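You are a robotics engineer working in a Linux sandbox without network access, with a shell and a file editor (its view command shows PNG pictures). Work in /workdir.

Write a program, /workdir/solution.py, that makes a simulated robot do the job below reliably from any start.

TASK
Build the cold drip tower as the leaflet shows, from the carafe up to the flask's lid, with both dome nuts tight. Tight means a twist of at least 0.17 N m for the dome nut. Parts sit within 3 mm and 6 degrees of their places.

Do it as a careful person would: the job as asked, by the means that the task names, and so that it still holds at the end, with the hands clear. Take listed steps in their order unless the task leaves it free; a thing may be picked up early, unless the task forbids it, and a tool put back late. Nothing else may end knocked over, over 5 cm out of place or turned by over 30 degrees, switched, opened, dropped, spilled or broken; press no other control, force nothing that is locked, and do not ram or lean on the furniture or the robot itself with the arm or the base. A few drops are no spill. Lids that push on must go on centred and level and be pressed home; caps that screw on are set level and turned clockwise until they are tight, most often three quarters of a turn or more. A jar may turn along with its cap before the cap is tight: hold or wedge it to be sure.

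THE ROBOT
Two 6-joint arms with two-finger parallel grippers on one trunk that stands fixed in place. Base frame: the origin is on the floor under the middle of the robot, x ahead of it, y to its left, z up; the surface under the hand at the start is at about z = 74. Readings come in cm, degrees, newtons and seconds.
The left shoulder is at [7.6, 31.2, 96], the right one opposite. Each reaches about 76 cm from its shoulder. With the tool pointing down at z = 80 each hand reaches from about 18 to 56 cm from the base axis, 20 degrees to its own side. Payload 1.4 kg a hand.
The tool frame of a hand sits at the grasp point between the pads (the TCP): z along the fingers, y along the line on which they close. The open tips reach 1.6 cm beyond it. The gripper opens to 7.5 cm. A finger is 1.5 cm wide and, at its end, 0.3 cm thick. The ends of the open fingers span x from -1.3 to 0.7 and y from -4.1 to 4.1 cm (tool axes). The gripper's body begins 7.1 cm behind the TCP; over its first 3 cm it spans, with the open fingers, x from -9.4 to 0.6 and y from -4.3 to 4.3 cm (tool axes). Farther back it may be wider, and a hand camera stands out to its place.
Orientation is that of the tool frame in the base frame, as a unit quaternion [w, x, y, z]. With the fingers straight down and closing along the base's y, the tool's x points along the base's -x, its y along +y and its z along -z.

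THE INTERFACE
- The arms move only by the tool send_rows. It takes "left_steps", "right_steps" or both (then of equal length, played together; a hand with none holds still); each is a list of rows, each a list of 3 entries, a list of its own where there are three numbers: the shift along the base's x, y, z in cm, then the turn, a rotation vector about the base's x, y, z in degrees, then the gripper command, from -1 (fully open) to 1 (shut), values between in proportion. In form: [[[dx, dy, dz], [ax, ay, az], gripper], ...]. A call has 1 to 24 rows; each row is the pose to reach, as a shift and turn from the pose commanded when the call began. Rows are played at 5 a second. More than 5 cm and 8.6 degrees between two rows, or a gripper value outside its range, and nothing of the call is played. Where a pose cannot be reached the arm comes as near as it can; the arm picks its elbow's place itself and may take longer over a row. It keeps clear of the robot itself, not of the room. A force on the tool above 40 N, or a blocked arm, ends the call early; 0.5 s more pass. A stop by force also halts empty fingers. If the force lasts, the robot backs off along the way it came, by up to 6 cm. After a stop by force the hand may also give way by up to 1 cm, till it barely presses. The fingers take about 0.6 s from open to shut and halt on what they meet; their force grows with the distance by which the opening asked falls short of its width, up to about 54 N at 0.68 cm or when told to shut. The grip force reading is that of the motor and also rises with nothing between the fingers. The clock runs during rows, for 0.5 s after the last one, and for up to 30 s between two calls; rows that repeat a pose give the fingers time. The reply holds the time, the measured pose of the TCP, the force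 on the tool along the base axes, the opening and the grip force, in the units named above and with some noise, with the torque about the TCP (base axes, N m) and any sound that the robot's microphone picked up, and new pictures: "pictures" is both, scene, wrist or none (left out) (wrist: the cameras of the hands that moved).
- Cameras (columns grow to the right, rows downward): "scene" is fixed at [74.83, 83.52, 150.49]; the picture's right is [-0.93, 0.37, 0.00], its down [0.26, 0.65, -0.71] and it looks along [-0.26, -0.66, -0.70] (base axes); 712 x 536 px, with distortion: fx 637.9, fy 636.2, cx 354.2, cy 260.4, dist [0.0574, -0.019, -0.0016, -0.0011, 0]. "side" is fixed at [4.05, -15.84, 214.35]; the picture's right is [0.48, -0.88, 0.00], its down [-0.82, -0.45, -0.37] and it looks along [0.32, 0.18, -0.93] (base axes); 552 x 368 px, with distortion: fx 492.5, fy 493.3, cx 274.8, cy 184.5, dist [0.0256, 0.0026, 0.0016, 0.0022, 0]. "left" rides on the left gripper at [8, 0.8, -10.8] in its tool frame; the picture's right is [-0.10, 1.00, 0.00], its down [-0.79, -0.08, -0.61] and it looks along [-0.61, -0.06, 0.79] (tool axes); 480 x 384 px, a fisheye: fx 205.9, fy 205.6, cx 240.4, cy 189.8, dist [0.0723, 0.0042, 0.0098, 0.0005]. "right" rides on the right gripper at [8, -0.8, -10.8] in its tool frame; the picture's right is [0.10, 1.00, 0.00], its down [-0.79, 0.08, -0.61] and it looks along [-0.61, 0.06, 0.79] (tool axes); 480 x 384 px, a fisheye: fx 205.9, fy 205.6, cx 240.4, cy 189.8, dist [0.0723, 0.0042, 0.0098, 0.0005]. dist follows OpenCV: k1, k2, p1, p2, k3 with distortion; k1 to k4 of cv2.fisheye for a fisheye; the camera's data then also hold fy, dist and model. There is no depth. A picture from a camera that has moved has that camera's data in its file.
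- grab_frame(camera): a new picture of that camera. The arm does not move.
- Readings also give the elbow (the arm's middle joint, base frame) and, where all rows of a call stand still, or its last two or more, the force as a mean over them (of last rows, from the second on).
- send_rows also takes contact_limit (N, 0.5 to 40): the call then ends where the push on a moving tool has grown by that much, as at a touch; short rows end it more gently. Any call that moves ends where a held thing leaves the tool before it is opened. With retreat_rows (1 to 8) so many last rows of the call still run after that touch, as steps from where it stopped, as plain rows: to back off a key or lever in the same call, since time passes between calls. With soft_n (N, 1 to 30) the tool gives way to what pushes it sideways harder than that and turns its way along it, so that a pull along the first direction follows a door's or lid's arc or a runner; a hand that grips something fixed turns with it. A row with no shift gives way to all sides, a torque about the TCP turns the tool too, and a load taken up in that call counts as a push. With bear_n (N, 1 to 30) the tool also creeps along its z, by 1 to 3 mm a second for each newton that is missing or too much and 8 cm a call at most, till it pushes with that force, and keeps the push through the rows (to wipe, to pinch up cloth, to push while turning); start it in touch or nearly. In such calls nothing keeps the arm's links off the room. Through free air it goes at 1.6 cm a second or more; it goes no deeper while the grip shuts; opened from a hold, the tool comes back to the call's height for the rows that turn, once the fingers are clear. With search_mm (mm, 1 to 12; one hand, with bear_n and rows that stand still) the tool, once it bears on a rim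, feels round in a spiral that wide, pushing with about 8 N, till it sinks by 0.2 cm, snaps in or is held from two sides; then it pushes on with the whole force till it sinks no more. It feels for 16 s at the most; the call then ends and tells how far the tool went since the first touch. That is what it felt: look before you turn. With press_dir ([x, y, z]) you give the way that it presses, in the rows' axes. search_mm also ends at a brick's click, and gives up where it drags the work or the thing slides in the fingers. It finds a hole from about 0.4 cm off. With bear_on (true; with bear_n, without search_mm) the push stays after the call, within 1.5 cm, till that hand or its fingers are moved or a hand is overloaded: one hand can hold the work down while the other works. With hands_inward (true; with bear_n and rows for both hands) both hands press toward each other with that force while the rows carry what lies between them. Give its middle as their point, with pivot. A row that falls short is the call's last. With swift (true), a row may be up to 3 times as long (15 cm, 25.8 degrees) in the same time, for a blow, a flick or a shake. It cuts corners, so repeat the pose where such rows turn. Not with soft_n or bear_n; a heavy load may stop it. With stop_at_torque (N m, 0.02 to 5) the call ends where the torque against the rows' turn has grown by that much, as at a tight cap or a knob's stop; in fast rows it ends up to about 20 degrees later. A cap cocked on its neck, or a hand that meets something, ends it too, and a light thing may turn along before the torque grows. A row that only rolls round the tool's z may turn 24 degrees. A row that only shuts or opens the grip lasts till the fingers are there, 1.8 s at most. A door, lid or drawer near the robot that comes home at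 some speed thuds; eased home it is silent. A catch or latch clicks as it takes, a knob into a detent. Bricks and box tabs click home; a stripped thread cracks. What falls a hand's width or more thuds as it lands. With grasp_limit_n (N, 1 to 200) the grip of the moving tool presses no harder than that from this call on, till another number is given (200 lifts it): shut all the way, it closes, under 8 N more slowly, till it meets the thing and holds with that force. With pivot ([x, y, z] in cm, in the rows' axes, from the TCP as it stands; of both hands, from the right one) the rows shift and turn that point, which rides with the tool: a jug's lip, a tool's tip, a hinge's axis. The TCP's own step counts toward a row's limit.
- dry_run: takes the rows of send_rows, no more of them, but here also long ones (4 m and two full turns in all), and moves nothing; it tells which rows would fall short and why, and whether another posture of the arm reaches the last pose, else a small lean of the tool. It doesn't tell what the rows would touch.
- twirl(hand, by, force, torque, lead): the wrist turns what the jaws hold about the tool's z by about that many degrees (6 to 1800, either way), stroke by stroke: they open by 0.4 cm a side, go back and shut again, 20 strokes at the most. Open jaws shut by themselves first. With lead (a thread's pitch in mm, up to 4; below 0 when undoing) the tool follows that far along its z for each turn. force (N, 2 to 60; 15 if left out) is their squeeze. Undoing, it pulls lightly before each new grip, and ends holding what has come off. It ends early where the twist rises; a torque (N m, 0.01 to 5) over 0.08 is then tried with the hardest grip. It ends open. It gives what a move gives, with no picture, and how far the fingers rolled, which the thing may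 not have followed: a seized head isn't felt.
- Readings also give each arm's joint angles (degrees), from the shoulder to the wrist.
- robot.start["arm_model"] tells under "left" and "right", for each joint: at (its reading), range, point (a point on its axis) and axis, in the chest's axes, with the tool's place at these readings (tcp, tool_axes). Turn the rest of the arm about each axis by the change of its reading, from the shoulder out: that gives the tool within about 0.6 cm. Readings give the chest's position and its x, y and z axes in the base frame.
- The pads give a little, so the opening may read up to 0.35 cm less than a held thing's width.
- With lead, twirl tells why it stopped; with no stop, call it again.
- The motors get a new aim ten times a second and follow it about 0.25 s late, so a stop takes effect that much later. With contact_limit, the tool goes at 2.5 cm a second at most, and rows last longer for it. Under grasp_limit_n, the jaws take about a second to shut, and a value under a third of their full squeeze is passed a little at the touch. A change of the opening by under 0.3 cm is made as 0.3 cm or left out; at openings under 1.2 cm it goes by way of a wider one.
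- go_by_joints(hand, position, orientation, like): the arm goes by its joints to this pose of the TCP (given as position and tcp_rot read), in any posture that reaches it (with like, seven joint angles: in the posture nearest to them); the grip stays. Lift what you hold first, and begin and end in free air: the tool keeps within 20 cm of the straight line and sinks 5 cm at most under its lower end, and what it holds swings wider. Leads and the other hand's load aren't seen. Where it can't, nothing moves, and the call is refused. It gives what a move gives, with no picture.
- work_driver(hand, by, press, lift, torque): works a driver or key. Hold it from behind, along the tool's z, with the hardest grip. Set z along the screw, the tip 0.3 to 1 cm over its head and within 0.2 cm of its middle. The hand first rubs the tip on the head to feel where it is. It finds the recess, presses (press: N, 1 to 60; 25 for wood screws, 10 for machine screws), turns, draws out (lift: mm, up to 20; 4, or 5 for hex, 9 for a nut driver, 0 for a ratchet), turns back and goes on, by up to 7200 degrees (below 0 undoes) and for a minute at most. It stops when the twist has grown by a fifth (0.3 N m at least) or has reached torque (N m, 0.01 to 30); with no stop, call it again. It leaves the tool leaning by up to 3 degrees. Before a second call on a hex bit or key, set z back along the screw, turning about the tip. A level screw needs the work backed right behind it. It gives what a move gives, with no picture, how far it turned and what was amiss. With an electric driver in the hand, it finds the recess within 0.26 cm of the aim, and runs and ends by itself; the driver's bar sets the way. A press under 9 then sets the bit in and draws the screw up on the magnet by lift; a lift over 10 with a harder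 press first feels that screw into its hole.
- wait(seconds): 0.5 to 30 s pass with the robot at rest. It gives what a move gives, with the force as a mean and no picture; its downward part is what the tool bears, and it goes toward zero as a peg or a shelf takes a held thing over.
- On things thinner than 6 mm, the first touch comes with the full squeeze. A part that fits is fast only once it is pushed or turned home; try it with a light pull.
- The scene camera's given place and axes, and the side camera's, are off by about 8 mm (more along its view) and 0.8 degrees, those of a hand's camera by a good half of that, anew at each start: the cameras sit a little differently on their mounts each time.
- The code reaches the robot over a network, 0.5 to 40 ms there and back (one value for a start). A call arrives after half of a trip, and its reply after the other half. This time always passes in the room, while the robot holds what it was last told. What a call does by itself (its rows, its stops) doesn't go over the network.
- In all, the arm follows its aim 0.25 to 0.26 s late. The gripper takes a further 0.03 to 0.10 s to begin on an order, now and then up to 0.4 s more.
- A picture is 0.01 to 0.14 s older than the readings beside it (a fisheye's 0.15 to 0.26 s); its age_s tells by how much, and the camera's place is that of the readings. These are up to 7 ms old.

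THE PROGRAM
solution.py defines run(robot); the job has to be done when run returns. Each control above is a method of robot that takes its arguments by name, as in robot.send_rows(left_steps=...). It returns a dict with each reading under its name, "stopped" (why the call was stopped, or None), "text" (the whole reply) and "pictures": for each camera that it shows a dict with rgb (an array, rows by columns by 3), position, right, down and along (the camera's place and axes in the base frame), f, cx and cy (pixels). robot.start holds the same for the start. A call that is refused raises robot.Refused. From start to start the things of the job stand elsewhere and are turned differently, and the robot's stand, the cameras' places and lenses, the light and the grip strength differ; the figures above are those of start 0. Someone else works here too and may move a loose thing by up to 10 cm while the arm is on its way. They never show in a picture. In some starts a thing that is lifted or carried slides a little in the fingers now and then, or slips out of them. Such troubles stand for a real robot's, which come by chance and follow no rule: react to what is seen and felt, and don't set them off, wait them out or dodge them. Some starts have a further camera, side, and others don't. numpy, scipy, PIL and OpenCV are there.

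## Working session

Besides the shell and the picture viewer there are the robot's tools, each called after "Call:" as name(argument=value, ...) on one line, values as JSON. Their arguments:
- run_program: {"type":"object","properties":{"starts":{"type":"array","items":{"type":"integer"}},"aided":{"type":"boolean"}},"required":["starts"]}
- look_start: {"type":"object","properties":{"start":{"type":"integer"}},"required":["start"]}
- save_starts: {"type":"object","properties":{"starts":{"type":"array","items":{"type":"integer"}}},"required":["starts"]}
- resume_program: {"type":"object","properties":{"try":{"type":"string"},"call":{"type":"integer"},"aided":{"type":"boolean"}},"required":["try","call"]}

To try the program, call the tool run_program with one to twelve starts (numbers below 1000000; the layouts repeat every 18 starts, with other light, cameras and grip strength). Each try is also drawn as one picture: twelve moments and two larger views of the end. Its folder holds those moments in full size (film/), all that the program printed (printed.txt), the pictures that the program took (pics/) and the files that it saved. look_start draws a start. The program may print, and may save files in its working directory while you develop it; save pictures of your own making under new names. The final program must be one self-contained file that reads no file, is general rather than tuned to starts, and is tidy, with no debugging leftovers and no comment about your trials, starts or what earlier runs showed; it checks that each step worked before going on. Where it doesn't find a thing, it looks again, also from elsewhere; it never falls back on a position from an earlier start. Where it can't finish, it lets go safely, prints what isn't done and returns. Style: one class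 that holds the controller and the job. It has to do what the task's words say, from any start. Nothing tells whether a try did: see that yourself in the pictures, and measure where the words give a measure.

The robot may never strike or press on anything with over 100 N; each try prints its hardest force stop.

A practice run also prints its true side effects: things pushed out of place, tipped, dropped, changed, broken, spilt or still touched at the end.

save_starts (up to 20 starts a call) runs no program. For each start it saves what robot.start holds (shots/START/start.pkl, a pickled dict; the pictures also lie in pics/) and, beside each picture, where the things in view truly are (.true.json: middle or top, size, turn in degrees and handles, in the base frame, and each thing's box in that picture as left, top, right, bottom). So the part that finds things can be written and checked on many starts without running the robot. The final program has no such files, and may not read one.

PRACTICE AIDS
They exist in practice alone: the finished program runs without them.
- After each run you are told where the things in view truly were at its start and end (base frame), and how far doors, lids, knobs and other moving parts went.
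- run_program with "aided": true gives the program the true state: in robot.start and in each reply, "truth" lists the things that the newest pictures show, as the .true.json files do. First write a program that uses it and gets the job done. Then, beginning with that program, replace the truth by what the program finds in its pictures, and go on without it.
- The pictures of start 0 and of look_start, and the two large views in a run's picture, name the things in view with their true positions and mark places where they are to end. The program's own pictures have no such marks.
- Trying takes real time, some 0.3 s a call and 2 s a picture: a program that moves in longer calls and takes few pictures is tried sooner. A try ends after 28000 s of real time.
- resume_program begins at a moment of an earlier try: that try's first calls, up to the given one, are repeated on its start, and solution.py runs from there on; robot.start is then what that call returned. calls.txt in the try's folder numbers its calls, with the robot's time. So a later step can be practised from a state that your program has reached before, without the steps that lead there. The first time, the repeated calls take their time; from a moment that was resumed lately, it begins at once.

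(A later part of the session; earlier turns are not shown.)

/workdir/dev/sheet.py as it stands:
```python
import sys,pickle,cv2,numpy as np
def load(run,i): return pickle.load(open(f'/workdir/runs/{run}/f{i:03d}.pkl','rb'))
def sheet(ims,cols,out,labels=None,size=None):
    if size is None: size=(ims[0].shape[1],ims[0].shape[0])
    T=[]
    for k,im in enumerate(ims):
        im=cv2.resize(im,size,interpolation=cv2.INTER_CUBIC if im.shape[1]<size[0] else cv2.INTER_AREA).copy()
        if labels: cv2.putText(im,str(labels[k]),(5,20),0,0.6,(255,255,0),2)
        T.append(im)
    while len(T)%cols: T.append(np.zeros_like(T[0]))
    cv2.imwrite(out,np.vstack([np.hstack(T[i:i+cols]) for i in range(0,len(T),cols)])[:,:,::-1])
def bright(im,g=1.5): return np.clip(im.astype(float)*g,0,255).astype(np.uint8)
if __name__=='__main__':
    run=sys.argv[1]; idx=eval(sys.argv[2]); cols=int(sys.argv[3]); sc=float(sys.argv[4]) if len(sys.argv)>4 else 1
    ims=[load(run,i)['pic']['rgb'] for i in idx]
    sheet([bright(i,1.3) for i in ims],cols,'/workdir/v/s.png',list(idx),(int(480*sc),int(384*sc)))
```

```bash
cd /workdir/dev && sed -n 346,700p job.py; cat debug.py seal1.py; cat ../go.sh ../lg.sh
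```

```text
        return Record(balls=np.vstack(balls), room=self.room, errors={side: self.errors[ARM_ERRORS[side]] for side in SIDES})

    def obstacles(self, side, *ignored):
        """All that this hand must keep off; without a side, the arms are left out."""
        balls = balls_of([t for t in self.things if not among(t, ignored) and not (side and t.holder == side)])
        return self.scene(balls, *[arm_balls(other, self.tool(other), self.gap(other)) for other in SIDES if side and other != side])

    def travel(self, side, goal, gap=None, stop_outside=False):
        """Takes the hand, and what it holds, to a pose by a free route; an empty hand takes this gap on the way.
        Into and out of narrow places it goes straight and slowly, and it may be asked to stop before the last of them."""
        scene, load = self.obstacles(side), self.held(side)
        gaps = {self.gap(side), self.gap(side) if gap is None else gap}

        def room_at(T, widths=gaps):
            found = [clearances(side, T, width, scene, load) for width in widths]
            return min(room.min() for room, _ in found), found[0][1]

        start = self.tool(side)
        first, last = way_out(start, lambda T: room_at(T, [self.gap(side)])), way_out(goal, room_at)
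        route = find_route(first, last, room_at, self.random)
        if route is None:
            raise RuntimeError(f'the {side} hand finds no free way')
        legs = [(T, 3.6 if load else 4.8) for T in route] + [(goal, 2.2)] * (pose_distance(last, goal) > 0 and not stop_outside)
        if pose_distance(start, first) > 0 and gap is not None:
            self.glide(side, [first], 2.2)
        elif pose_distance(start, first) > 0:
            legs.insert(0, (first, 2.2))
        if gap is not None:
            self.fingers[side] = 1 - 2 * gap / OPEN
        self.glide(side, *zip(*legs))

    def rest(self, side, scene):
        """Takes a hand back to its own side, well away from what is in the scene."""
        places = [pose(tool_axes(azimuth * OUTWARD[side], tilt), [x, y * OUTWARD[side], z]) for x, y, z, azimuth, tilt in RESTS]
        self.travel(side, max(places, key=lambda T: min(clearances(side, T, self.gap(side), scene)[0].min(), 2 * ROUTE_GAP)))

    def clear_of(self, side, T, scene):
        gaps, margin = clearances(side, T, self.gap(side), scene)
        return gaps.min() > ROUTE_GAP and margin > 2 * MARGIN_NEEDED

    def make_way(self, side, poses):
        """Takes the other hand out of the way of these poses."""
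        scene = self.scene(*[arm_balls(side, T, OPEN) for T in poses])
        if clearances(OTHER[side], self.tool(OTHER[side]), self.gap(OTHER[side]), scene)[0].min() < ROUTE_GAP:
            self.rest(OTHER[side], scene)

    def viewpoint(self, side, spot, swerve, dip, distance, aside=0):
        """The pose from which a camera sees a spot past its fingers, looking so far round from the arm's line and down."""
        bearing = heading(spot - SHOULDERS[side]) + swerve
        axes = tool_axes(bearing + aside, 73 - 0.93 * dip)
        eye = spot - distance * unit(toward(bearing) - np.tan(np.radians(dip)) * UP)
        return pose(axes, eye - axes @ self.mount[side][:3, 3])

    def survey_from(self, side, spot, swerve):
        """Looks down on a part of the table from above all that may stand there unseen."""
        scene = self.obstacles(side)
        ways = itertools.product((0, 15, -15, 30, -30), (56, 48, 63, 40), (37, 43, 50))
        for T in (self.viewpoint(side, spot, swerve + more, dip, distance) for more, dip, distance in ways):
            if T[2, 3] > TABLE + 18 and self.clear_of(side, T, scene):
                self.travel(side, T, OPEN)
                return self.look(side)
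        return None

    def search(self, spot):
        """Looks for the missing parts: round this spot first, then all over the table, and from more than one side."""
        spots = [spot] + [thing.T[:3, 3] for thing in self.trays + self.tower[:1]]
        for swerve, spot in itertools.product((0, 35, -35), spots):
            if not self.missing(sum(KIT, [])):
                return
            side = min(SIDES, key=lambda side: norm(spot - SHOULDERS[side]))
            view = self.survey_from(side, np.append(spot[:2], TABLE), swerve)
            if view:
                self.find_parts(view, spot, 28)
        if self.missing(sum(KIT, [])):
            raise RuntimeError('cannot find: ' + ', '.join(self.missing(sum(KIT, []))))

    def watch(self, side, poses, spot, radius):
        """Posts the other hand where its camera sees a spot from the side, while this one works at these poses."""
        watcher, worker = OTHER[side], Record(T=poses[0], shape=hand_shape(side, round(self.gap(side), 1)))
        fixed = [thing for thing in self.things if not thing.holder]
        scene = self.scene(balls_of(fixed), *[arm_balls(side, T, OPEN) for T in poses + [self.tool(side)]])
        first = unit(spot - apply(poses[0], self.mount[side][:3, 3]))

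        def merit(T):
            eye = apply(T, self.mount[watcher][:3, 3])
            ray = unit(spot - eye)
            return norm(np.cross(ray, first)) * 22 / max(norm(spot - eye), 22) * (0.7 + 0.3 * min(-ray[2] / 0.3, 1))

        def openness(T):
            camera = T @ self.mount[watcher]
            across = unit(np.cross(spot - camera[:3, 3], UP))
            points = np.array([spot + radius * a * across + b * UP for a in (-1.1, 1.1) for b in (-0.5, 0.5, 1.5)])
            own = Record(T=T, shape=hand_shape(watcher, round(self.gap(watcher), 1)))
            framed = unit(points - camera[:3, 3]) @ camera[:3, 2] > 0.72
            return 0.2 + 0.8 * np.mean(framed & ~hidden(camera[:3, 3], points, fixed + [worker, own]))

        here = self.tool(watcher)
        best = (1.3 * merit(here) * openness(here), here) if self.clear_of(watcher, here, scene) else (0, None)
        candidates = [self.viewpoint(watcher, spot, *how)
                      for how in itertools.product(range(-75, 76, 15), (8, 20, 32), (21, 25, 30, 36), (-25, 0, 25))]
        for value, T in sorted(((merit(T), T) for T in candidates), key=lambda pair: -pair[0]):
            if value > best[0] and self.clear_of(watcher, T, scene):
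                best = max(best, (value * openness(T), T), key=lambda pair: pair[0])
        if best[1] is None:
            self.rest(watcher, scene)
        elif best[1] is not here:
            self.travel(watcher, best[1])

    # ------------------------------------------------------------ picking up

    def pick(self, side, thing, grasp):
        how = HANDLING[thing.name]
        self.make_way(side, [thing.T @ grasp, raised(thing.T @ grasp, 8)])
        self.travel(side, standoff(thing, thing.T @ grasp), opening_for(thing.name))
        self.loosen(thing, spread_of(0.15, 0, 0, 0 if thing.shape.round else 1))
        view = self.look(side, thing)
        if not view.seen[0]:
            self.forget(thing)
            self.find_parts(view, thing.T[:3, 3], 13)
            self.search(thing.T[:3, 3])
            raise RuntimeError(f'the {thing.name} is not where it was')
        self.settle(side, standoff(thing, thing.T @ grasp), 0.3, 1.0)
        self.approach(side, 0.8 * thing.T @ grasp + 0.2 * standoff(thing, thing.T @ grasp), stride=1.2)
        self.look(side, thing)
        self.settle(side, thing.T @ grasp, 0.15, 0.12)
        self.set_fingers(side, 0 if how.slack > 0 else how.width + 2.5, grasp_limit_n=how.squeeze)
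        self.drive({side: [self.command[side]] * 2})
        if abs(self.gap(side) - how.width) > (1.4 if thing.name == 'seal' else 0.8):
            raise RuntimeError(f'the fingers missed the {thing.name}')
        self.hand_over(thing, side)
        self.loosen(thing, spread_of(0.2, 0.15, 2.5) if thing.shape.round else spread_of(0.3, 0.25, 5, 3))
        self.glide(side, [raised(self.tool(side), 4.5)], 1.5)
        if not self.look(side, thing).seen[0]:
            raise RuntimeError(f'the {thing.name} is not in the hand')

    # ------------------------------------------------------------ putting in place

    def misfit(self, thing, place):
        """The twist, about the thing's origin, that takes it to a place."""
        twist = twist_between(thing.T, place)
        twist[3:] = swing(thing.T[:3, 2], place[:3, 2])
        if not thing.shape.round:
            twist[5] = wrap(heading(place[:3, 0]) - heading(thing.T[:3, 0]), 180)
        return twist

    def bringing(self, thing, place):
        """The tool's pose that has a held thing at a place."""
        return twisted(thing.T, self.misfit(thing, place)) @ inverse(thing.grip)

    def inspect(self, side, thing, support):
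        """Looks at a thing and its support with both cameras."""
        seen = [self.look(camera, support, thing).seen[1] for camera in (side, OTHER[side])]
        if False in seen and True not in seen:
            raise RuntimeError(f'the {thing.name} is not to be seen where it should be')

    def seat(self, side, thing, step):
        how = HANDLING[thing.name]
        score, T = seat_pose(side, thing, thing.grip, self.place(step), step.entry, self.obstacles(None, thing))
        if score < 0:
            raise RuntimeError(f'the {thing.name} cannot be brought to its place')
        self.watch(side, [raised(T, step.entry), raised(T, step.entry + 3), T] + leaving(thing, T),
                   self.place(step)[:3, 3] + step.entry * UP, thing.shape.radius if thing.shape.round else 7)
        self.travel(side, raised(T, step.entry + 2), stop_outside=True)
        self.loosen(thing, spread_of(0.15, 0.15, 2, 0 if thing.shape.round else 1.5))
        self.inspect(side, thing, step.support)
        for attempt in range(4):
            self.line_up(side, thing, step)
            lead = self.lag(side)
            if self.sink(side, thing, step, lead):
                return self.approach(side, self.tool(side), lead)
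        raise RuntimeError(f'the {thing.name} does not go in')

    def above(self, thing, step, height):
        """The tool's pose that has a held thing so high over its place."""
        return self.bringing(thing, raised(self.place(step), height))

    def line_up(self, side, thing, step):
        """Comes down on the mouth of the seat in short legs, each of which makes up for what the cameras show."""
        if self.height(thing, step) < step.entry + 0.5:
            self.glide(side, [raised(self.tool(side), step.entry + 2 + self.misfit(thing, self.place(step))[2])], 1.5)
        self.glide(side, [self.above(thing, step, step.entry + height) for height in (2.2, 1.5)], 2.2)
        self.inspect(side, thing, step.support)
        for height in (0.7, 0.5, 0.4, 0.35):
            self.approach(side, self.above(thing, step, step.entry + height))
            self.inspect(side, thing, step.support)
            miss = self.misfit(thing, self.place(step))
            if norm(miss[:2]) < 0.1 and norm(miss[3:]) < 1.5 and -miss[2] < step.entry + 0.9:
                break

    def sink(self, side, thing, step, lead):
        """Lets a thing down into its seat. False if it sticks on the way."""
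        how, stalls = HANDLING[thing.name], 0
        height = self.height(thing, step)
        while stalls < 3:
            if stalls:
                self.wiggle(side, self.above(thing, step, height), lead, 1.5 + 1.5 * stalls, 0.1 + 0.15 * stalls)
            else:
                goal = max(step.entry - 0.7 if height > step.entry - 0.3 else height - 4, -0.3)
                self.approach(side, self.above(thing, step, goal), lead, 0.5)
            self.loosen(thing, spread_of(0.08, 0.1, 1.5))
            self.inspect(side, thing, step.support)
            before, height = height, self.height(thing, step)
            if height < how.short + 0.15 or stalls and height < how.short + min(0.4 * (step.entry - how.short), 0.6):
                return True
            stalls = 0 if before - height > 0.3 else stalls + 1
        return False

    def swing_round(self, side, nut, step, tilt, azimuth, push, **options):
        """Swings the hand round a nut to this azimuth, bearing down with this force, once the fingers have opened or shut."""
        place, begin = raised(self.place(step), self.height(nut, step)), azimuth_of(self.tool(side))
        goals = [turning_pose(place, a, tilt) for a in np.linspace(begin, azimuth, 2 + int(abs(azimuth - begin) / 19))[1:]]
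        rows = [twisted(self.aim(side, raised(T, SAG)), give(side, T, -push * UP)) for T in goals]
        self.drive({side: [self.command[side]] + rows + rows[-1:]}, swift=True, **options)

    def screw(self, side, nut, step):
        """Turns a nut down stroke by stroke; at the end the fingers slip on it. Gives the twist that it has then taken."""
        stroke = widest_stroke(side, self.place(step), self.obstacles(None, nut))
        self.make_way(side, [turning_pose(self.place(step), a, stroke.tilt) for a in np.linspace(stroke.first, stroke.last, 7)])
        tilt, turned, twists, idle = 180 - lean_of(self.tool(side)), 0, [], []
        while turned < 3600:
            begin, low = azimuth_of(self.tool(side)), self.height(nut, step) < 0.25
            self.fingers[side] = 1.0
            for azimuth in np.linspace(begin, stroke.last, 2 + int(low * (begin - stroke.last) / 38))[1:]:
                self.swing_round(side, nut, step, tilt, azimuth, 1.5, grasp_limit_n=200 if low else HANDLING['nut'].squeeze)
                (twists if low else idle).append(self.reply[side + '_torque'][2])
                self.note_stroke(side, nut, step, None)
                twist = np.median(([0] * 3 + twists)[-3:]) - np.median(idle or [0.05])
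                if twist > NUT_TORQUE + 0.05:
                    return twist
            turned += begin - stroke.last
            self.hand_over(nut, None)
            self.fingers[side], tilt = 1 - 2 * opening_for('nut') / OPEN, stroke.tilt
            self.swing_round(side, nut, step, tilt, stroke.first, 0)
            self.loosen(nut, spread_of(0.03, 0.06, 0.5))
            self.look(side, step.support, nut)
            self.settle(side, turning_pose(raised(self.place(step), self.height(nut, step)), stroke.first, tilt), 0.2, 0.2)
        return twist

    def height(self, thing, step):
        return thing.T[2, 3] - self.place(step)[2, 3]

    def let_go(self, side, thing):
        how = HANDLING[thing.name]
        self.hand_over(thing, None)
        self.set_fingers(side, min(OPEN, how.width + how.slack))
        self.glide(side, leaving(thing, self.tool(side)), 2.0)

    def place(self, step):
        return pose(yaw(heading(step.support.T[:3, 0])), apply(step.support.T, step.offset))

    def check_seat(self, side, thing, step):
        """Looks at a thing that has been let go, and gives its height above its place."""
        miss = self.misfit(thing, self.place(step))
        thing.T = twisted(thing.T, miss * [0.5, 0.5, 0.5, 1, 1, 1])
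        window = spread_of(0.12, 0.15 + abs(miss[2]) / 2, 1.0, 0 if thing.shape.round else 1)
        self.loosen(thing, window)
        seen = [self.sight(self.look(camera, step.support, without=thing), thing, window) for camera in (side, OTHER[side])]
        miss = self.misfit(thing, self.place(step))
        if False in seen and True not in seen or norm(miss[:2]) > 0.4 or norm(miss[3:]) > 5:
            raise RuntimeError(f'the {thing.name} does not sit in its place')
        return -miss[2]

    def add_part(self, name, on, rod, height):
        support = [thing for thing in self.tower if thing.name == on][-1]
        entry = ROD_TOP - height if on == 'base' and name != 'carafe' else HANDLING[name].entry
        step = Record(support=support, offset=np.array([rod * ROD_SPAN, 0, height]), entry=entry)
        for attempt in range(4):
            try:
                return self.transfer(name, step)
            except RuntimeError as trouble:
                if 'not where it was' not in str(trouble):
                    raise

    def transfer(self, name, step):
        spare = [thing for thing in self.things if thing.name == name and not among(thing, self.tower)]
        plans = [(plan_transfer(thing, self.place(step), step.entry, self.obstacles(None, thing)), thing) for thing in spare]
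        plan, thing = max(plans, key=lambda pair: pair[0].score)
        if plan.worst < 0:
            raise RuntimeError(f'no hand can take the {name} to its place')
        self.pick(plan.side, thing, plan.grasp)
        self.seat(plan.side, thing, step)
        if name == 'nut':
            self.screw(plan.side, thing, step)
        self.let_go(plan.side, thing)
        if self.check_seat(plan.side, thing, step) > 0.35:
            raise RuntimeError(f'the {name} is not down in its place')
        self.tower.append(thing)

    def calibrate(self, view):
        self.cast[view.side] = table_chroma(view)
        view.tone[..., 1:] -= self.cast[view.side]
        self.mount[view.side] = fit_mount(view, self.mount[view.side], self.gap(view.side))
        view.eye = self.tool(view.side) @ self.mount[view.side]

    def survey(self):
        """Finds the base and the trays from above the rods, then the parts on each tray."""
        self.drive({side: eased_steps([T, pose(tool_axes(0, 25), [*T[:2, 3], 106])], 4.0) for side, T in self.command.items()})
        for count, (x, y, azimuth, tilt) in enumerate(LOOKOUTS):
            goals = {side: pose(tool_axes(azimuth * sign, tilt), [x, 5 + y * sign, 106]) for side, sign in OUTWARD.items()}
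            self.drive({side: eased_steps([self.command[side], T], 4.0) + [T] for side, T in goals.items()})
            for side in SIDES:
                view = self.view(side)
                if count == 0:
                    self.calibrate(view)
                for thing in self.things:
                    self.sight(view, thing)
                if self.missing(['base']):
                    self.find(view, ['base'], np.array([50, 6]), 26)
                if not any(tray.T[1, 3] * OUTWARD[side] > 0 for tray in self.trays):
                    self.find(view, ['tray'], np.array([48, 5 + 30 * OUTWARD[side]]), 24)
            if self.things and len(self.trays) == 2:
                break
        else:
            raise RuntimeError('cannot find the base and the two trays')
        self.tower = self.things[:1]
        self.trays.sort(key=lambda tray: -tray.T[1, 3])
        self.room = room_round(self.trays[1])
        for side, tray, groups in zip(SIDES, self.trays, (KIT[3:7], KIT[:3] + KIT[7:])):
            view = self.survey_from(side, tray.T[:3, 3], 0)
            for group in groups if view else ():
                self.find(view, group, tray.T[:3, 3] + [3, 0, 0], 28 if group[0] == 'shelf' else 20)
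        self.search(self.trays[1].T[:3, 3] + [12, 0, 0])

    def build(self):
        self.survey()
        for part in LEAFLET[len(self.tower) - 1:]:
            self.add_part(*part)
# dev wrapper: logs, saves frames and states; uses truth where a detector is missing
import sys,os,pickle,time,traceback,json
sys.path.insert(0,'/workdir/dev')
from job import *
import dv,world
np.set_printoptions(precision=2,suppress=True,linewidth=200)
class Counting:
    def __init__(s,robot,n=0): s.r=robot; s.n=n; s.start=robot.start; s.Refused=robot.Refused; s.last=None
    def __getattr__(s,k):
        def f(**kw):
            s.n+=1; s.last=getattr(s.r,k)(**kw); return s.last
        return f
class Dev(TowerBuilder):
    nframe=0; truth=None
    def say(s,*a): print(f'[{s.robot.n} {s.reply["time"]:.0f}s]',*a,file=open('log.txt','a'))
    def view(s,side):
        v=super().view(side); r=s.robot.last; s.truth=r.get('truth'); s.lastpic=r['pictures'][side]; s.lastview=v; return v
    def dump(s,tag):
        v=s.lastview; pic=dict(s.lastpic)
        rec=dict(cam=v.side,tag=tag,pic=pic,truth=s.truth,read={k:x for k,x in s.reply.items() if k not in('pictures','text','truth')},eye=s.tool(v.side)@s.mount[v.side],mount=s.mount[v.side],cast=s.cast[v.side],
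                 things=[(t.name,t.T.copy(),t.holder) for t in s.things+s.trays],tools={h:s.tool(h) for h in SIDES},call=s.robot.n)
        pickle.dump(rec,open(f'f{s.nframe:03d}.pkl','wb')); s.nframe+=1
    def true_of(s,t):
        c=[x for x in s.truth or [] if dv.NAMES.get(x['name'])==t.name]
        m=apply(t.T,[0,0,t.shape.height/2])
        return min(c,key=lambda x:norm(m-x['centre'])) if c else None
    def off(s,t):
        x=s.true_of(t)
        if x is None: return ''
        return f'err{apply(t.T,[0,0,t.shape.height/2])-x["centre"]} lean {lean_of(t.T):.1f}/{x["tilt"]}'
    def sight(s,view,thing,window=None):
        import job
        keep=job.fit_thing; out=[]
        job.fit_thing=lambda *a:(out.append(keep(*a)),out[-1])[1]
        try: r=super().sight(view,thing,window)
        finally: job.fit_thing=keep
        s.shares.append(f'{thing.name[:4]}:'+('-' if not out or out[0] is None else f'{out[0].share:.2f}/{out[0].count:.0f}'))
        return r
    shares=[]
    def look(s,side,*things,**k):
        s.shares=[]; r=super().look(side,*things,**k)
        s.say(f'  f{s.nframe} look',side[0],' '.join(s.shares),s.off(things[-1]) if things else ''); s.dump('look'); r.dumped=1; return r
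    def check_seat(s,side,thing,step):
        try: return super().check_seat(side,thing,step)
        finally: s.say('  check',s.shares[-1],s.off(thing)); s.dump('check'); s.report(side,thing,step.support)
    def inspect(s,side,thing,support):
        try: super().inspect(side,thing,support)
        finally: s.report(side,thing,support)
    def report(s,side,thing,support):
        a,b=s.true_of(thing),s.true_of(support)
        s.say('   miss',s.misfit(thing,s.place(s.step)),'true',None if not(a and b) else (np.array(a['centre'])-[0,0,a['size'][2]/2]-np.array(b['centre'])+[0,0,b['size'][2]/2]),'F',s.reply[side+'_contact_force'],'lag',twist_between(s.reading(side),s.command[side])[:3],'gap',s.gap(side))
    def seat(s,side,thing,step): s.step=step; s.say('seat',thing.name); return super().seat(side,thing,step)
    def pick(s,side,thing,grasp):
        T=thing.T@grasp; s.say('pick',thing.name,side,'az %.0f tilt %.0f'%(azimuth_of(T),180-lean_of(T))); super().pick(side,thing,grasp)
        s.say(' gap',s.gap(side),'grip moved',twist_between(inverse(grasp),thing.grip))
    def note_stroke(s,side,nut,step,cut):
        r=s.reply; x=s.true_of(nut)
        s.say('stroke az %.0f'%azimuth_of(s.tool(side)),'tq',r[side+'_torque'],'F',r[side+'_contact_force'],'gap',s.gap(side),'grip',r[side+'_gripper_force'],'h %.2f'%s.height(nut,step),x and (x['centre'][2],x['yaw']),[q for q in r if 'sound' in q or 'hear' in q])
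        if cut: s.say(r['text'])
    def wiggle(s,*a): s.say('   wiggle',a[-2:]); super().wiggle(*a)
    def let_go(s,side,thing): s.say('let go'); super().let_go(side,thing)
    def play(s,paths,**o):
        c=super().play(paths,**o)
        if c: s.say('CUT',c)
        return c
    def save(s,tag=None):
        st={k:v for k,v in vars(s).items() if k not in('robot','reply','lastview','lastpic')}; st['old_reply']={k:x for k,x in s.reply.items() if k not in('pictures','truth')}
        pickle.dump((s.robot.n,st),open(f'state_{tag or len(s.tower)-1}.pkl','wb')); s.say('== saved',tag or len(s.tower)-1)
    def add_part(s,*a): s.save(); super().add_part(*a)
    def survey(s):
        if not s.tower: super().survey()
    def find(s,view,names,*a):
        n=len(s.P); s.shares=[]; super().find(view,names,*a)
        s.say(f'  f{s.nframe} find',view.side[0],names,' '.join(s.shares),' | '.join(f'{t.name} '+(s.off(t) if t.name!='tray' else f'{t.T[:2,3]} {heading(t.T[:3,0]):.0f}') for t in s.things+s.trays if t.slot.start>=n))
        if getattr(view,'dumped',0)==0: s.dump('find'); view.dumped=1
def run(robot,resume=None,action=None):
    R=Counting(robot); b=Dev(R)
    if resume:
        R.n,st=pickle.load(open(resume,'rb')); vars(b).update(st)
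        for t in b.things+b.trays: t.shape=SHAPES[t.name]
    t=time.time()
    try: (action or Dev.build)(b)
    except Exception as e: traceback.print_exc(file=open('log.txt','a')); print(repr(e),'at part',len(b.tower)); b.save('end')
    print('parts',len(b.tower)-1,'wall',round(time.time()-t),'cpu',round(time.process_time()))
def offline(path):
    n,st=pickle.load(open(path,'rb')); b=Dev.__new__(Dev); vars(b).update(st); b.reply=st.get('old_reply'); b.robot=Record(n=n)
    for t in b.things+b.trays: t.shape=SHAPES[t.name]
    return b
from debug import *
def prep(b):
    step=Record(support=b.tower[-1],offset=np.array([0,0,2.54]),entry=1.46); b.step=step
    s=[t for t in b.things if t.name=='seal'][0]
    plan=plan_transfer(s,b.place(step),step.entry,b.obstacles(None,s)); side=plan.side
    b.pick(side,s,plan.grasp); b.seat(side,s,step); b.hand_over(s,None); b.set_fingers(side,5.8)
    b.glide(side,[raised(b.tool(side),2.5)],2); b.N=Record(side=side,s=s,step=step); b.save('press')
def press(b,top=2.25,gap=3.0):
    side,s,step=b.N.side,b.N.s,b.N.step
    b.loosen(s,spread_of(.1,.2,2)); b.inspect(side,s,step.support)
    az=azimuth_of(b.tool(side))
    for tilt in range(20,50,4):
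        def at(h): return pose(yaw(az),b.place(step)[:3,3])@grasp_frame('x',top+h,tilt)
        T=b.aim(side,at(0)); j=posture(side,T); j2=j and posture(side,leaning_on(side,T,-28*UP))
        if j2 and j2.margin>3: break
    b.say('tilt',tilt,j.angles,j2.angles)
    b.fingers[side]=1-2*gap/7.5; h=b.height(s,step)
    b.glide(side,[at(h+1)],1.5); b.inspect(side,s,step.support); b.settle(side,at(h+.5),.12,.3)
    lead=b.lag(side)
    for F in (2,6,10,14,18,22,26):
        h=max(b.tool(side)[2,3]-at(0)[2,3],0) if F>2 else h
        goal=twisted(leaning_on(side,b.aim(side,at(h)),-F*UP),lead*[1,1,0,1,1,1])
        b.drive({side:steps_between(b.command[side],goal,.5,3)+[goal]*2})
        b.look(OTHER[side],step.support,without=s); x=b.true_of(s)
        b.say(F,'miss',twist_between(b.tool(side),at(0)),'F',b.reply.get(side+'_mean force'),x['centre'],x['tilt'],b.true_of(b.tower[0])['tilt'],[(k,v) for k,v in b.reply.items() if 'sound' in k or 'hear' in k or 'micro' in k])
    b.approach(side,at(0),lead); b.glide(side,[at(1.5)],1.5); s.T=b.place(step); b.loosen(s,spread_of(.1,.3,2)); b.inspect(side,s,step.support)
    b.glide(side,leaving(s,b.tool(side)),2); b.tower.append(s)
def press2(b,off,top,gap,forces=(3,8,14,20,26),tilt=24):
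    side,s,step=b.N.side,b.N.s,b.N.step
    az=heading(s.T[:3,3]-SHOULDERS[side]); c=apply(s.T,[0,0,top]+s.T[:3,:3].T@off)
    def at(h): return pose(yaw(az),c)@grasp_frame('x',h,tilt)
    b.fingers[side]=1-2*gap/7.5
    b.glide(side,[at(3.2-top+.5)],1.5); b.inspect(side,s,step.support); b.settle(side,at(.5),.12,.3)
    lead=b.lag(side); h=0
    for F in forces:
        goal=twisted(leaning_on(side,b.aim(side,at(h)),-F*UP),lead*[1,1,0,1,1,1])
        b.drive({side:steps_between(b.command[side],goal,.5,3)+[goal]*2})
        b.look(OTHER[side],step.support,without=s); x=b.true_of(s)
        b.say(F,'miss',twist_between(b.tool(side),at(0)),'F',b.reply.get(side+'_mean force'),x['centre'],x['tilt'],'gap',b.gap(side))
        h=max(b.tool(side)[2,3]-at(0)[2,3]+.04*F,-b.height(s,step))
    b.approach(side,at(h),lead); b.set_fingers(side,0); b.glide(side,[at(3.5-top)],1.5); s.T=raised(s.T,h); b.loosen(s,spread_of(.2,.4,5)); b.inspect(side,s,step.support); b.say(b.true_of(s))
def high(b):
    s=b.N.s; b.loosen(s,spread_of(.2,.2,5)); b.inspect(b.N.side,s,b.N.step.support)
    press2(b,-1.7*unit(s.T[:3,2]*[1,1,0]),2.25,0)
def wedge(b):
    s=b.N.s; b.loosen(s,spread_of(.1,.2,2)); b.inspect(b.N.side,s,b.N.step.support)
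    press2(b,-.5*unit((s.T[:3,3]-SHOULDERS['left'])*[1,1,0]),1.45,.6)
#!/bin/bash
# usage: go.sh [state.pkl] ['python action body']
cat > /workdir/solution.py <<EOT
import os; os.environ['OMP_NUM_THREADS']=os.environ['OPENBLAS_NUM_THREADS']='1'
import sys; sys.path.insert(0,'/workdir/dev')
import debug
from debug import *
def action(b):
    ${2:-b.build()}
def run(robot): debug.run(robot,'$1',action)
EOT
#!/bin/bash
# lg.sh run [from-pattern] : short log
f=$(ls -d /workdir/runs/${1}*/ | head -1)log.txt
grep -v -e ' look ' -e '^  File' -e '^    ' $f | sed -n "/${2:-.}/,\$p" | sed 's/  */ /g; s/\[ /[/g' | cut -c1-${W:-190}
```

View /workdir/start0/pics/000_scene.png

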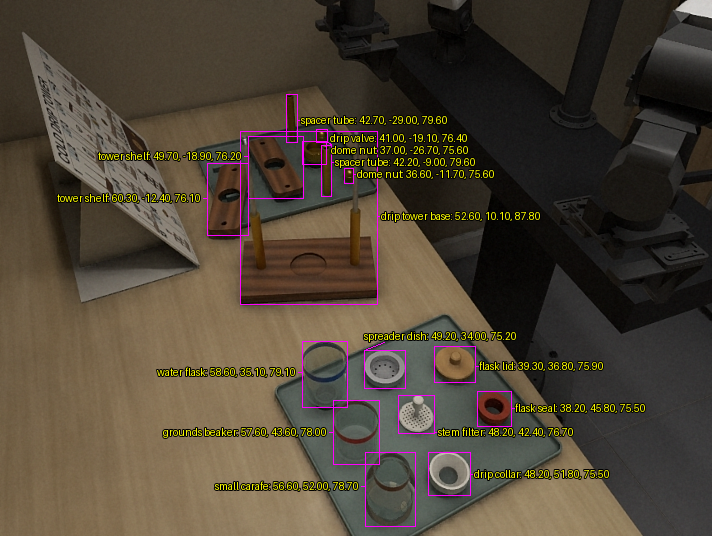

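```bash
cd /workdir && ls runs | tail -15; ls runs/036*/ | head -40; ls v shots; cat dev/world.py dev/show.py dev/dv.py; nproc; free -g
```

```text
023_start4
024_start4
025_start4
026_start4
027_start4
028_start4
029_start4
030_start4
031_start4
032_start4
033_start4
034_start4
035_start4
036_start4
037_start4
calls.txt
f308.pkl
f309.pkl
f310.pkl
f311.pkl
f312.pkl
f313.pkl
f314.pkl
f315.pkl
f316.pkl
f317.pkl
f318.pkl
film
film.png
log.txt
pics
printed.txt
solution.py
state_13.pkl
shots:
0
1
10
11
12
13
14
15
16
17
2
3
4
5
6
7
8
9

v:
filter.png
leaf10.png
s.png
s1.png
scenes0.png
scenes1.png
valve.png
from dv import *
from plan import *
def layout(s):
    B=truth_bodies(start_frames(s)[0]['truth'])
    v=[b for b in B if b.name=='valve'][0]; f=[b for b in B if b.name=='filter'][0]
    def tray(b,off):
        R=yaw(wrap(heading(b.T[:3,0]),180) ); R=R if R[0,1]>0 else R@yaw(180)
        return body('tray',pose(R,(b.T[:3,3]+R@[0,off,0])*[1,1,0]+[0,0,74]))
    for b in B:
        if b.shape.round: b.T0=b.T.copy()
    tr=[tray(f,0),tray(v,7.3)]
    for b in B:
        if b.shape.round: b.T[:3,:3]=np.eye(3)
    return B,tr
def scene_of(B,room): return Record(balls=balls_of(B),room=room,errors={h:np.zeros(18) for h in SHOULDERS})
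SEQ=[('carafe',0,1.75),('collar',0,9.44),('shelf',0,13.5),('beaker',0,13.5),('filter',0,15.0),('dish',0,20.04),('spacer',1,14.7),('spacer',-1,14.7),('shelf',0,25.2),('nut',1,26.4),('nut',-1,26.4),('valve',0,24.23),('seal',0,26.77),('flask',0,26.27),('lid',0,35.12)]
def feas(s,baseT=None,show=True):
    B,tr=layout(s); room=room_round(tr[1]); base=[b for b in B if b.name=='base'][0]
    if baseT is not None: base.T=baseT
    done=[];out=[]
    for nm,x,z in SEQ:
        place=base.T@pose(None,[7.8*x,0,z]); entry=27.6-z if nm in('shelf','spacer','nut') else HANDLING[nm].entry
        c=[b for b in B if b.name==nm and not any(b is d for d in done)]
        P=[(plan_transfer(b,place,entry,scene_of([o for o in B if o is not b],room)),b) for b in c]
        p,b=max(P,key=lambda p:p[0].score); b.T=place; done.append(b)
        out.append((nm,getattr(p,'side','-')[0],getattr(p,'worst',-9),lean_of(p.grasp@pose(turn([180,0,0]))) if hasattr(p,'grasp') else 0))
    if show: print('%2d'%s,' '.join(f'{n[:3]}:{h}{t:.0f}{"*" if w<.9 else " "}{w:4.1f}' for n,h,w,t in out))
    return out
if __name__=='__main__':
    for s in range(18):
        t=time.time()
        try: feas(s)
        except Exception as e: print(s,repr(e))
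    print(time.time()-t)
# show.py run name half frames...   : patches round a thing with the estimated outlines (top row: bare)
from dv import *
import glob
def frame(run,i):
    d=glob.glob(f'/workdir/runs/{run}*')[0]; f=pickle.load(open(f'{d}/f{i:03d}.pkl','rb'))
    v=make_view(f['pic'],f['eye'],f['cast']); v.side=f['cam']; v.f_=f
    v.B=[body(n,T) for n,T,h in f['things'] if n!='tray']
    for b,(n,T,h) in zip(v.B,[t for t in f['things'] if t[0]!='tray']): b.holder=h
    v.H=[Record(T=T,shape=hand_shape(h,round(float(np.clip(f['read'][h+'_finger_gap'],0,7.5)),1))) for h,T in f['tools'].items()]
    return v
if __name__=='__main__':
    run,name,half=sys.argv[1],sys.argv[2],float(sys.argv[3]); cols=[]
    ids=list(map(int,sys.argv[4:])); n=min(440,1760//len(ids))
    for i in ids:
        v=frame(run,i)
        if name=='all':
            cols.append(overlay(v,v.B,2 if len(ids)<3 else 1,others=v.B+v.H,flip=True)); continue
        b=max([b for b in v.B if b.name==name.rstrip('-')],key=lambda b:b.T[2,3]*(-1 if name[-1]=='-' else 1))
        a=patch(v,b,half,b.shape.height/2,n,dots=False); c=patch(v,b,half,b.shape.height/2,n,others=v.B+v.H)
        cv2.putText(a,f'f{i} {v.side}',(3,14),0,.5,(255,255,0)); cols.append(np.vstack([a,c]))
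    if name=='all' and len(cols)>3:
        cols+=[cols[0]*0]*(-len(cols)%3); cols=[np.vstack([np.hstack(cols[k:k+3]) for k in range(0,len(cols),3)])]
    cv2.imwrite('/workdir/v/s.png',np.hstack(cols)[...,::-1])
# dev helpers for vision
import sys,pickle,json,time,glob
sys.path.insert(0,'/workdir/dev')
from vision import *
from sheet import load,sheet,bright
np.set_printoptions(precision=2,suppress=True,linewidth=180)
NAMES={'drip tower base':'base','small carafe':'carafe','drip collar':'collar','tower shelf':'shelf','spacer tube':'spacer','grounds beaker':'beaker','stem filter':'filter','spreader dish':'dish','drip valve':'valve','flask seal':'seal','water flask':'flask','flask lid':'lid','dome nut':'nut'}
def read_pose(r,h):
    q=r[h+'_tcp_rot']; return pose(Rotation.from_quat([q[1],q[2],q[3],q[0]]).as_matrix(),r[h+'_position'])
def nominal_mount(h):
    s=1 if h=='left' else -1
    R=np.array([[-0.0995*s,0.995,0],[-0.7882,-0.0788*s,-0.6103],[-0.6073,-0.0607*s,0.7922]]).T
    u,_,vt=np.linalg.svd(R); return pose(u@vt,[8,0.8*s,-10.8])
def truth_bodies(truth):
    B=[]
    for t in [t for t in truth if t['name'] in NAMES]:
        b=body(NAMES[t['name']],pose(yaw(t['yaw']),np.array(t['centre'])-[0,0,t['size'][2]/2])); b.tilt=t['tilt']
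        if t['tilt']==0: b.T[2,3]=t['foot_top_z'][0]
        B.append(b)
    return B
def frame_view(f,mount=None,cast=(0,0)):
    h=f['cam']; T=read_pose(f['read'],h); M=inverse(T)@camera_pose(f['pic'])
    v=make_view(f['pic'],T@(M if mount is None else mount),cast); v.read=T; v.hand=h; v.given=M; v.gap=f['read'][h+'_finger_gap']
    v.mount=M if mount is None else mount
    return v
def hand_body(v): return Record(name='hand',T=v.eye@inverse(v.mount),shape=hand_shape(v.hand,round(v.gap,1)))
def start_frames(s):
    d=pickle.load(open(f'/workdir/shots/{s}/start.pkl','rb'))
    tr={}
    for c in ('scene','side','left','right'):
        try:
            for t in json.load(open(f'/workdir/shots/{s}/pics/000_{c}.true.json'))['things']: tr[(t['name'],tuple(t['centre']))]=t
        except FileNotFoundError: pass
    return [dict(cam=h,pic=d['pictures'][h],read=d,truth=list(tr.values())) for h in ('left','right')]
def overlay(v,bodies,sc=2,gain=None,others=None,crop=None,flip=False):
    g=gain or 150/np.percentile(v.rgb,80)
    im=cv2.resize(np.clip(v.rgb*g,0,255).astype(np.uint8),None,fx=sc,fy=sc,interpolation=cv2.INTER_CUBIC)
    for b in bodies:
        ol=seen_outline(v,b,[o for o in (bodies if others is None else others) if o is not b])
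        if not len(ol[0]): continue
        e=project(v,b.T,ol)
        o,c=find_edges(v,e,2)
        for uv,oo,cc in zip(e.uv,o,c):
            p=np.round(((uv+.5)*sc-.5)*16).astype(int)
            cv2.circle(im,tuple(int(x) for x in p),int(8+2*sc),(0,255,0) if abs(oo)<1 and cc>.25 else (255,0,255),-1,cv2.LINE_AA,4)
    if crop is not None:
        (x,y),r=crop; im=cv2.getRectSubPix(im,(int(2*r*sc),int(2*r*sc)),(float((x+.5)*sc-.5),float((y+.5)*sc-.5)))
    return im[::-1,::-1].copy() if flip else im
def locate_cam(v,B,sp=np.array([.35,.35,.35,3,3,3])):
    """camera pose from true bodies: fits the whole scene as one outline in the tool's frame"""
    tool=v.eye@inverse(v.mount); hb=hand_body(v); eye0=v.eye.copy()
    O=pose(None,tool[:3,3])
    def ol(T):
        M=T@inverse(O); cols=[]
        Bs=[Record(name=b.name,T=M@b.T,shape=b.shape) for b in B]
        for b,b0 in zip(Bs,B):
            o=seen_outline(v,b,[x for x in Bs if x is not b]+[hb]); L=inverse(O)@b0.T
            cols.append([apply(L,o[0]),o[1]@L[:3,:3].T,o[2]@L[:3,:3].T,o[3],o[4]])
        return [np.concatenate(c) for c in zip(*cols)]
    r=fit(v,O,np.diag(sp**2),ol)
    if r is None: return None
    v.eye=O@inverse(r.T)@eye0
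    return r
def upright(v,T,half,zc,n=440,gamma=.7):
    """pinhole patch of a body, its axis upright; returns image and projector"""
    c=apply(T,[0,0,zc]); eye=v.eye[:3,3]; D=norm(c-eye); d=(c-eye)/D
    r=unit(np.cross(d,T[:3,2])); dn=np.cross(d,r); g=(np.arange(n)-(n-1)/2)*2*half/n
    uv=pixels(v,c+g[None,:,None]*r+g[:,None,None]*dn).astype(np.float32)
    im=cv2.remap(v.rgb,uv[...,0],uv[...,1],cv2.INTER_CUBIC); im=np.clip(im/np.percentile(im,99),0,1)**gamma*255
    def to(W):
        Q=np.asarray(W,float)-eye
        return np.stack([Q@r,Q@dn],-1)/(Q@d)[...,None]*D*n/(2*half)+(n-1)/2
    return im.astype(np.uint8),to
def patch(v,b,half,zc,n=440,others=(),dots=True):
    im,to=upright(v,b.T,half,zc,n)
    if dots:
        ol=seen_outline(v,b,[o for o in others if o is not b])
        if len(ol[0]):
            e=project(v,b.T,ol)
            o,c=find_edges(v,e,2)
            for p,oo,cc in zip(to(e.points),o,c): cv2.circle(im,tuple(int(a) for a in np.round(p*16)),22,(0,255,0) if abs(oo)<.6 and cc>.25 else (255,0,255),-1,cv2.LINE_AA,4)
    return im
def find_mount(f):
    v=frame_view(f); return fit_mount(v,nominal_mount(f['cam']),v.gap),1
def mounts(s): return {f['cam']:find_mount(f)[0] for f in start_frames(s)}
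def located(sel=lambda run,i,s:True,cast=None):
    for run,i,s,eye,M in pickle.load(open('/workdir/dev/frames.pkl','rb')):
        if not sel(run,i,s): continue
        f=load(run,i); v=frame_view(f,M,cast_of(run,s,f['cam'])); v.eye=eye; v.B=truth_bodies(f['truth']); v.key=(run,i); v.start=s; v.frame=f
        yield v
@lru_cache(None)
def cast_of(run,s,h):
    f=start_frames(s)[h=='right'] if s<18 else load(run,int(h=='right'))
    return tuple(table_chroma(frame_view(f)))
2
               total        used        free      shared  buff/cache   available
Mem:               3           0           3           0           0           3
Swap:              0           0           0
```

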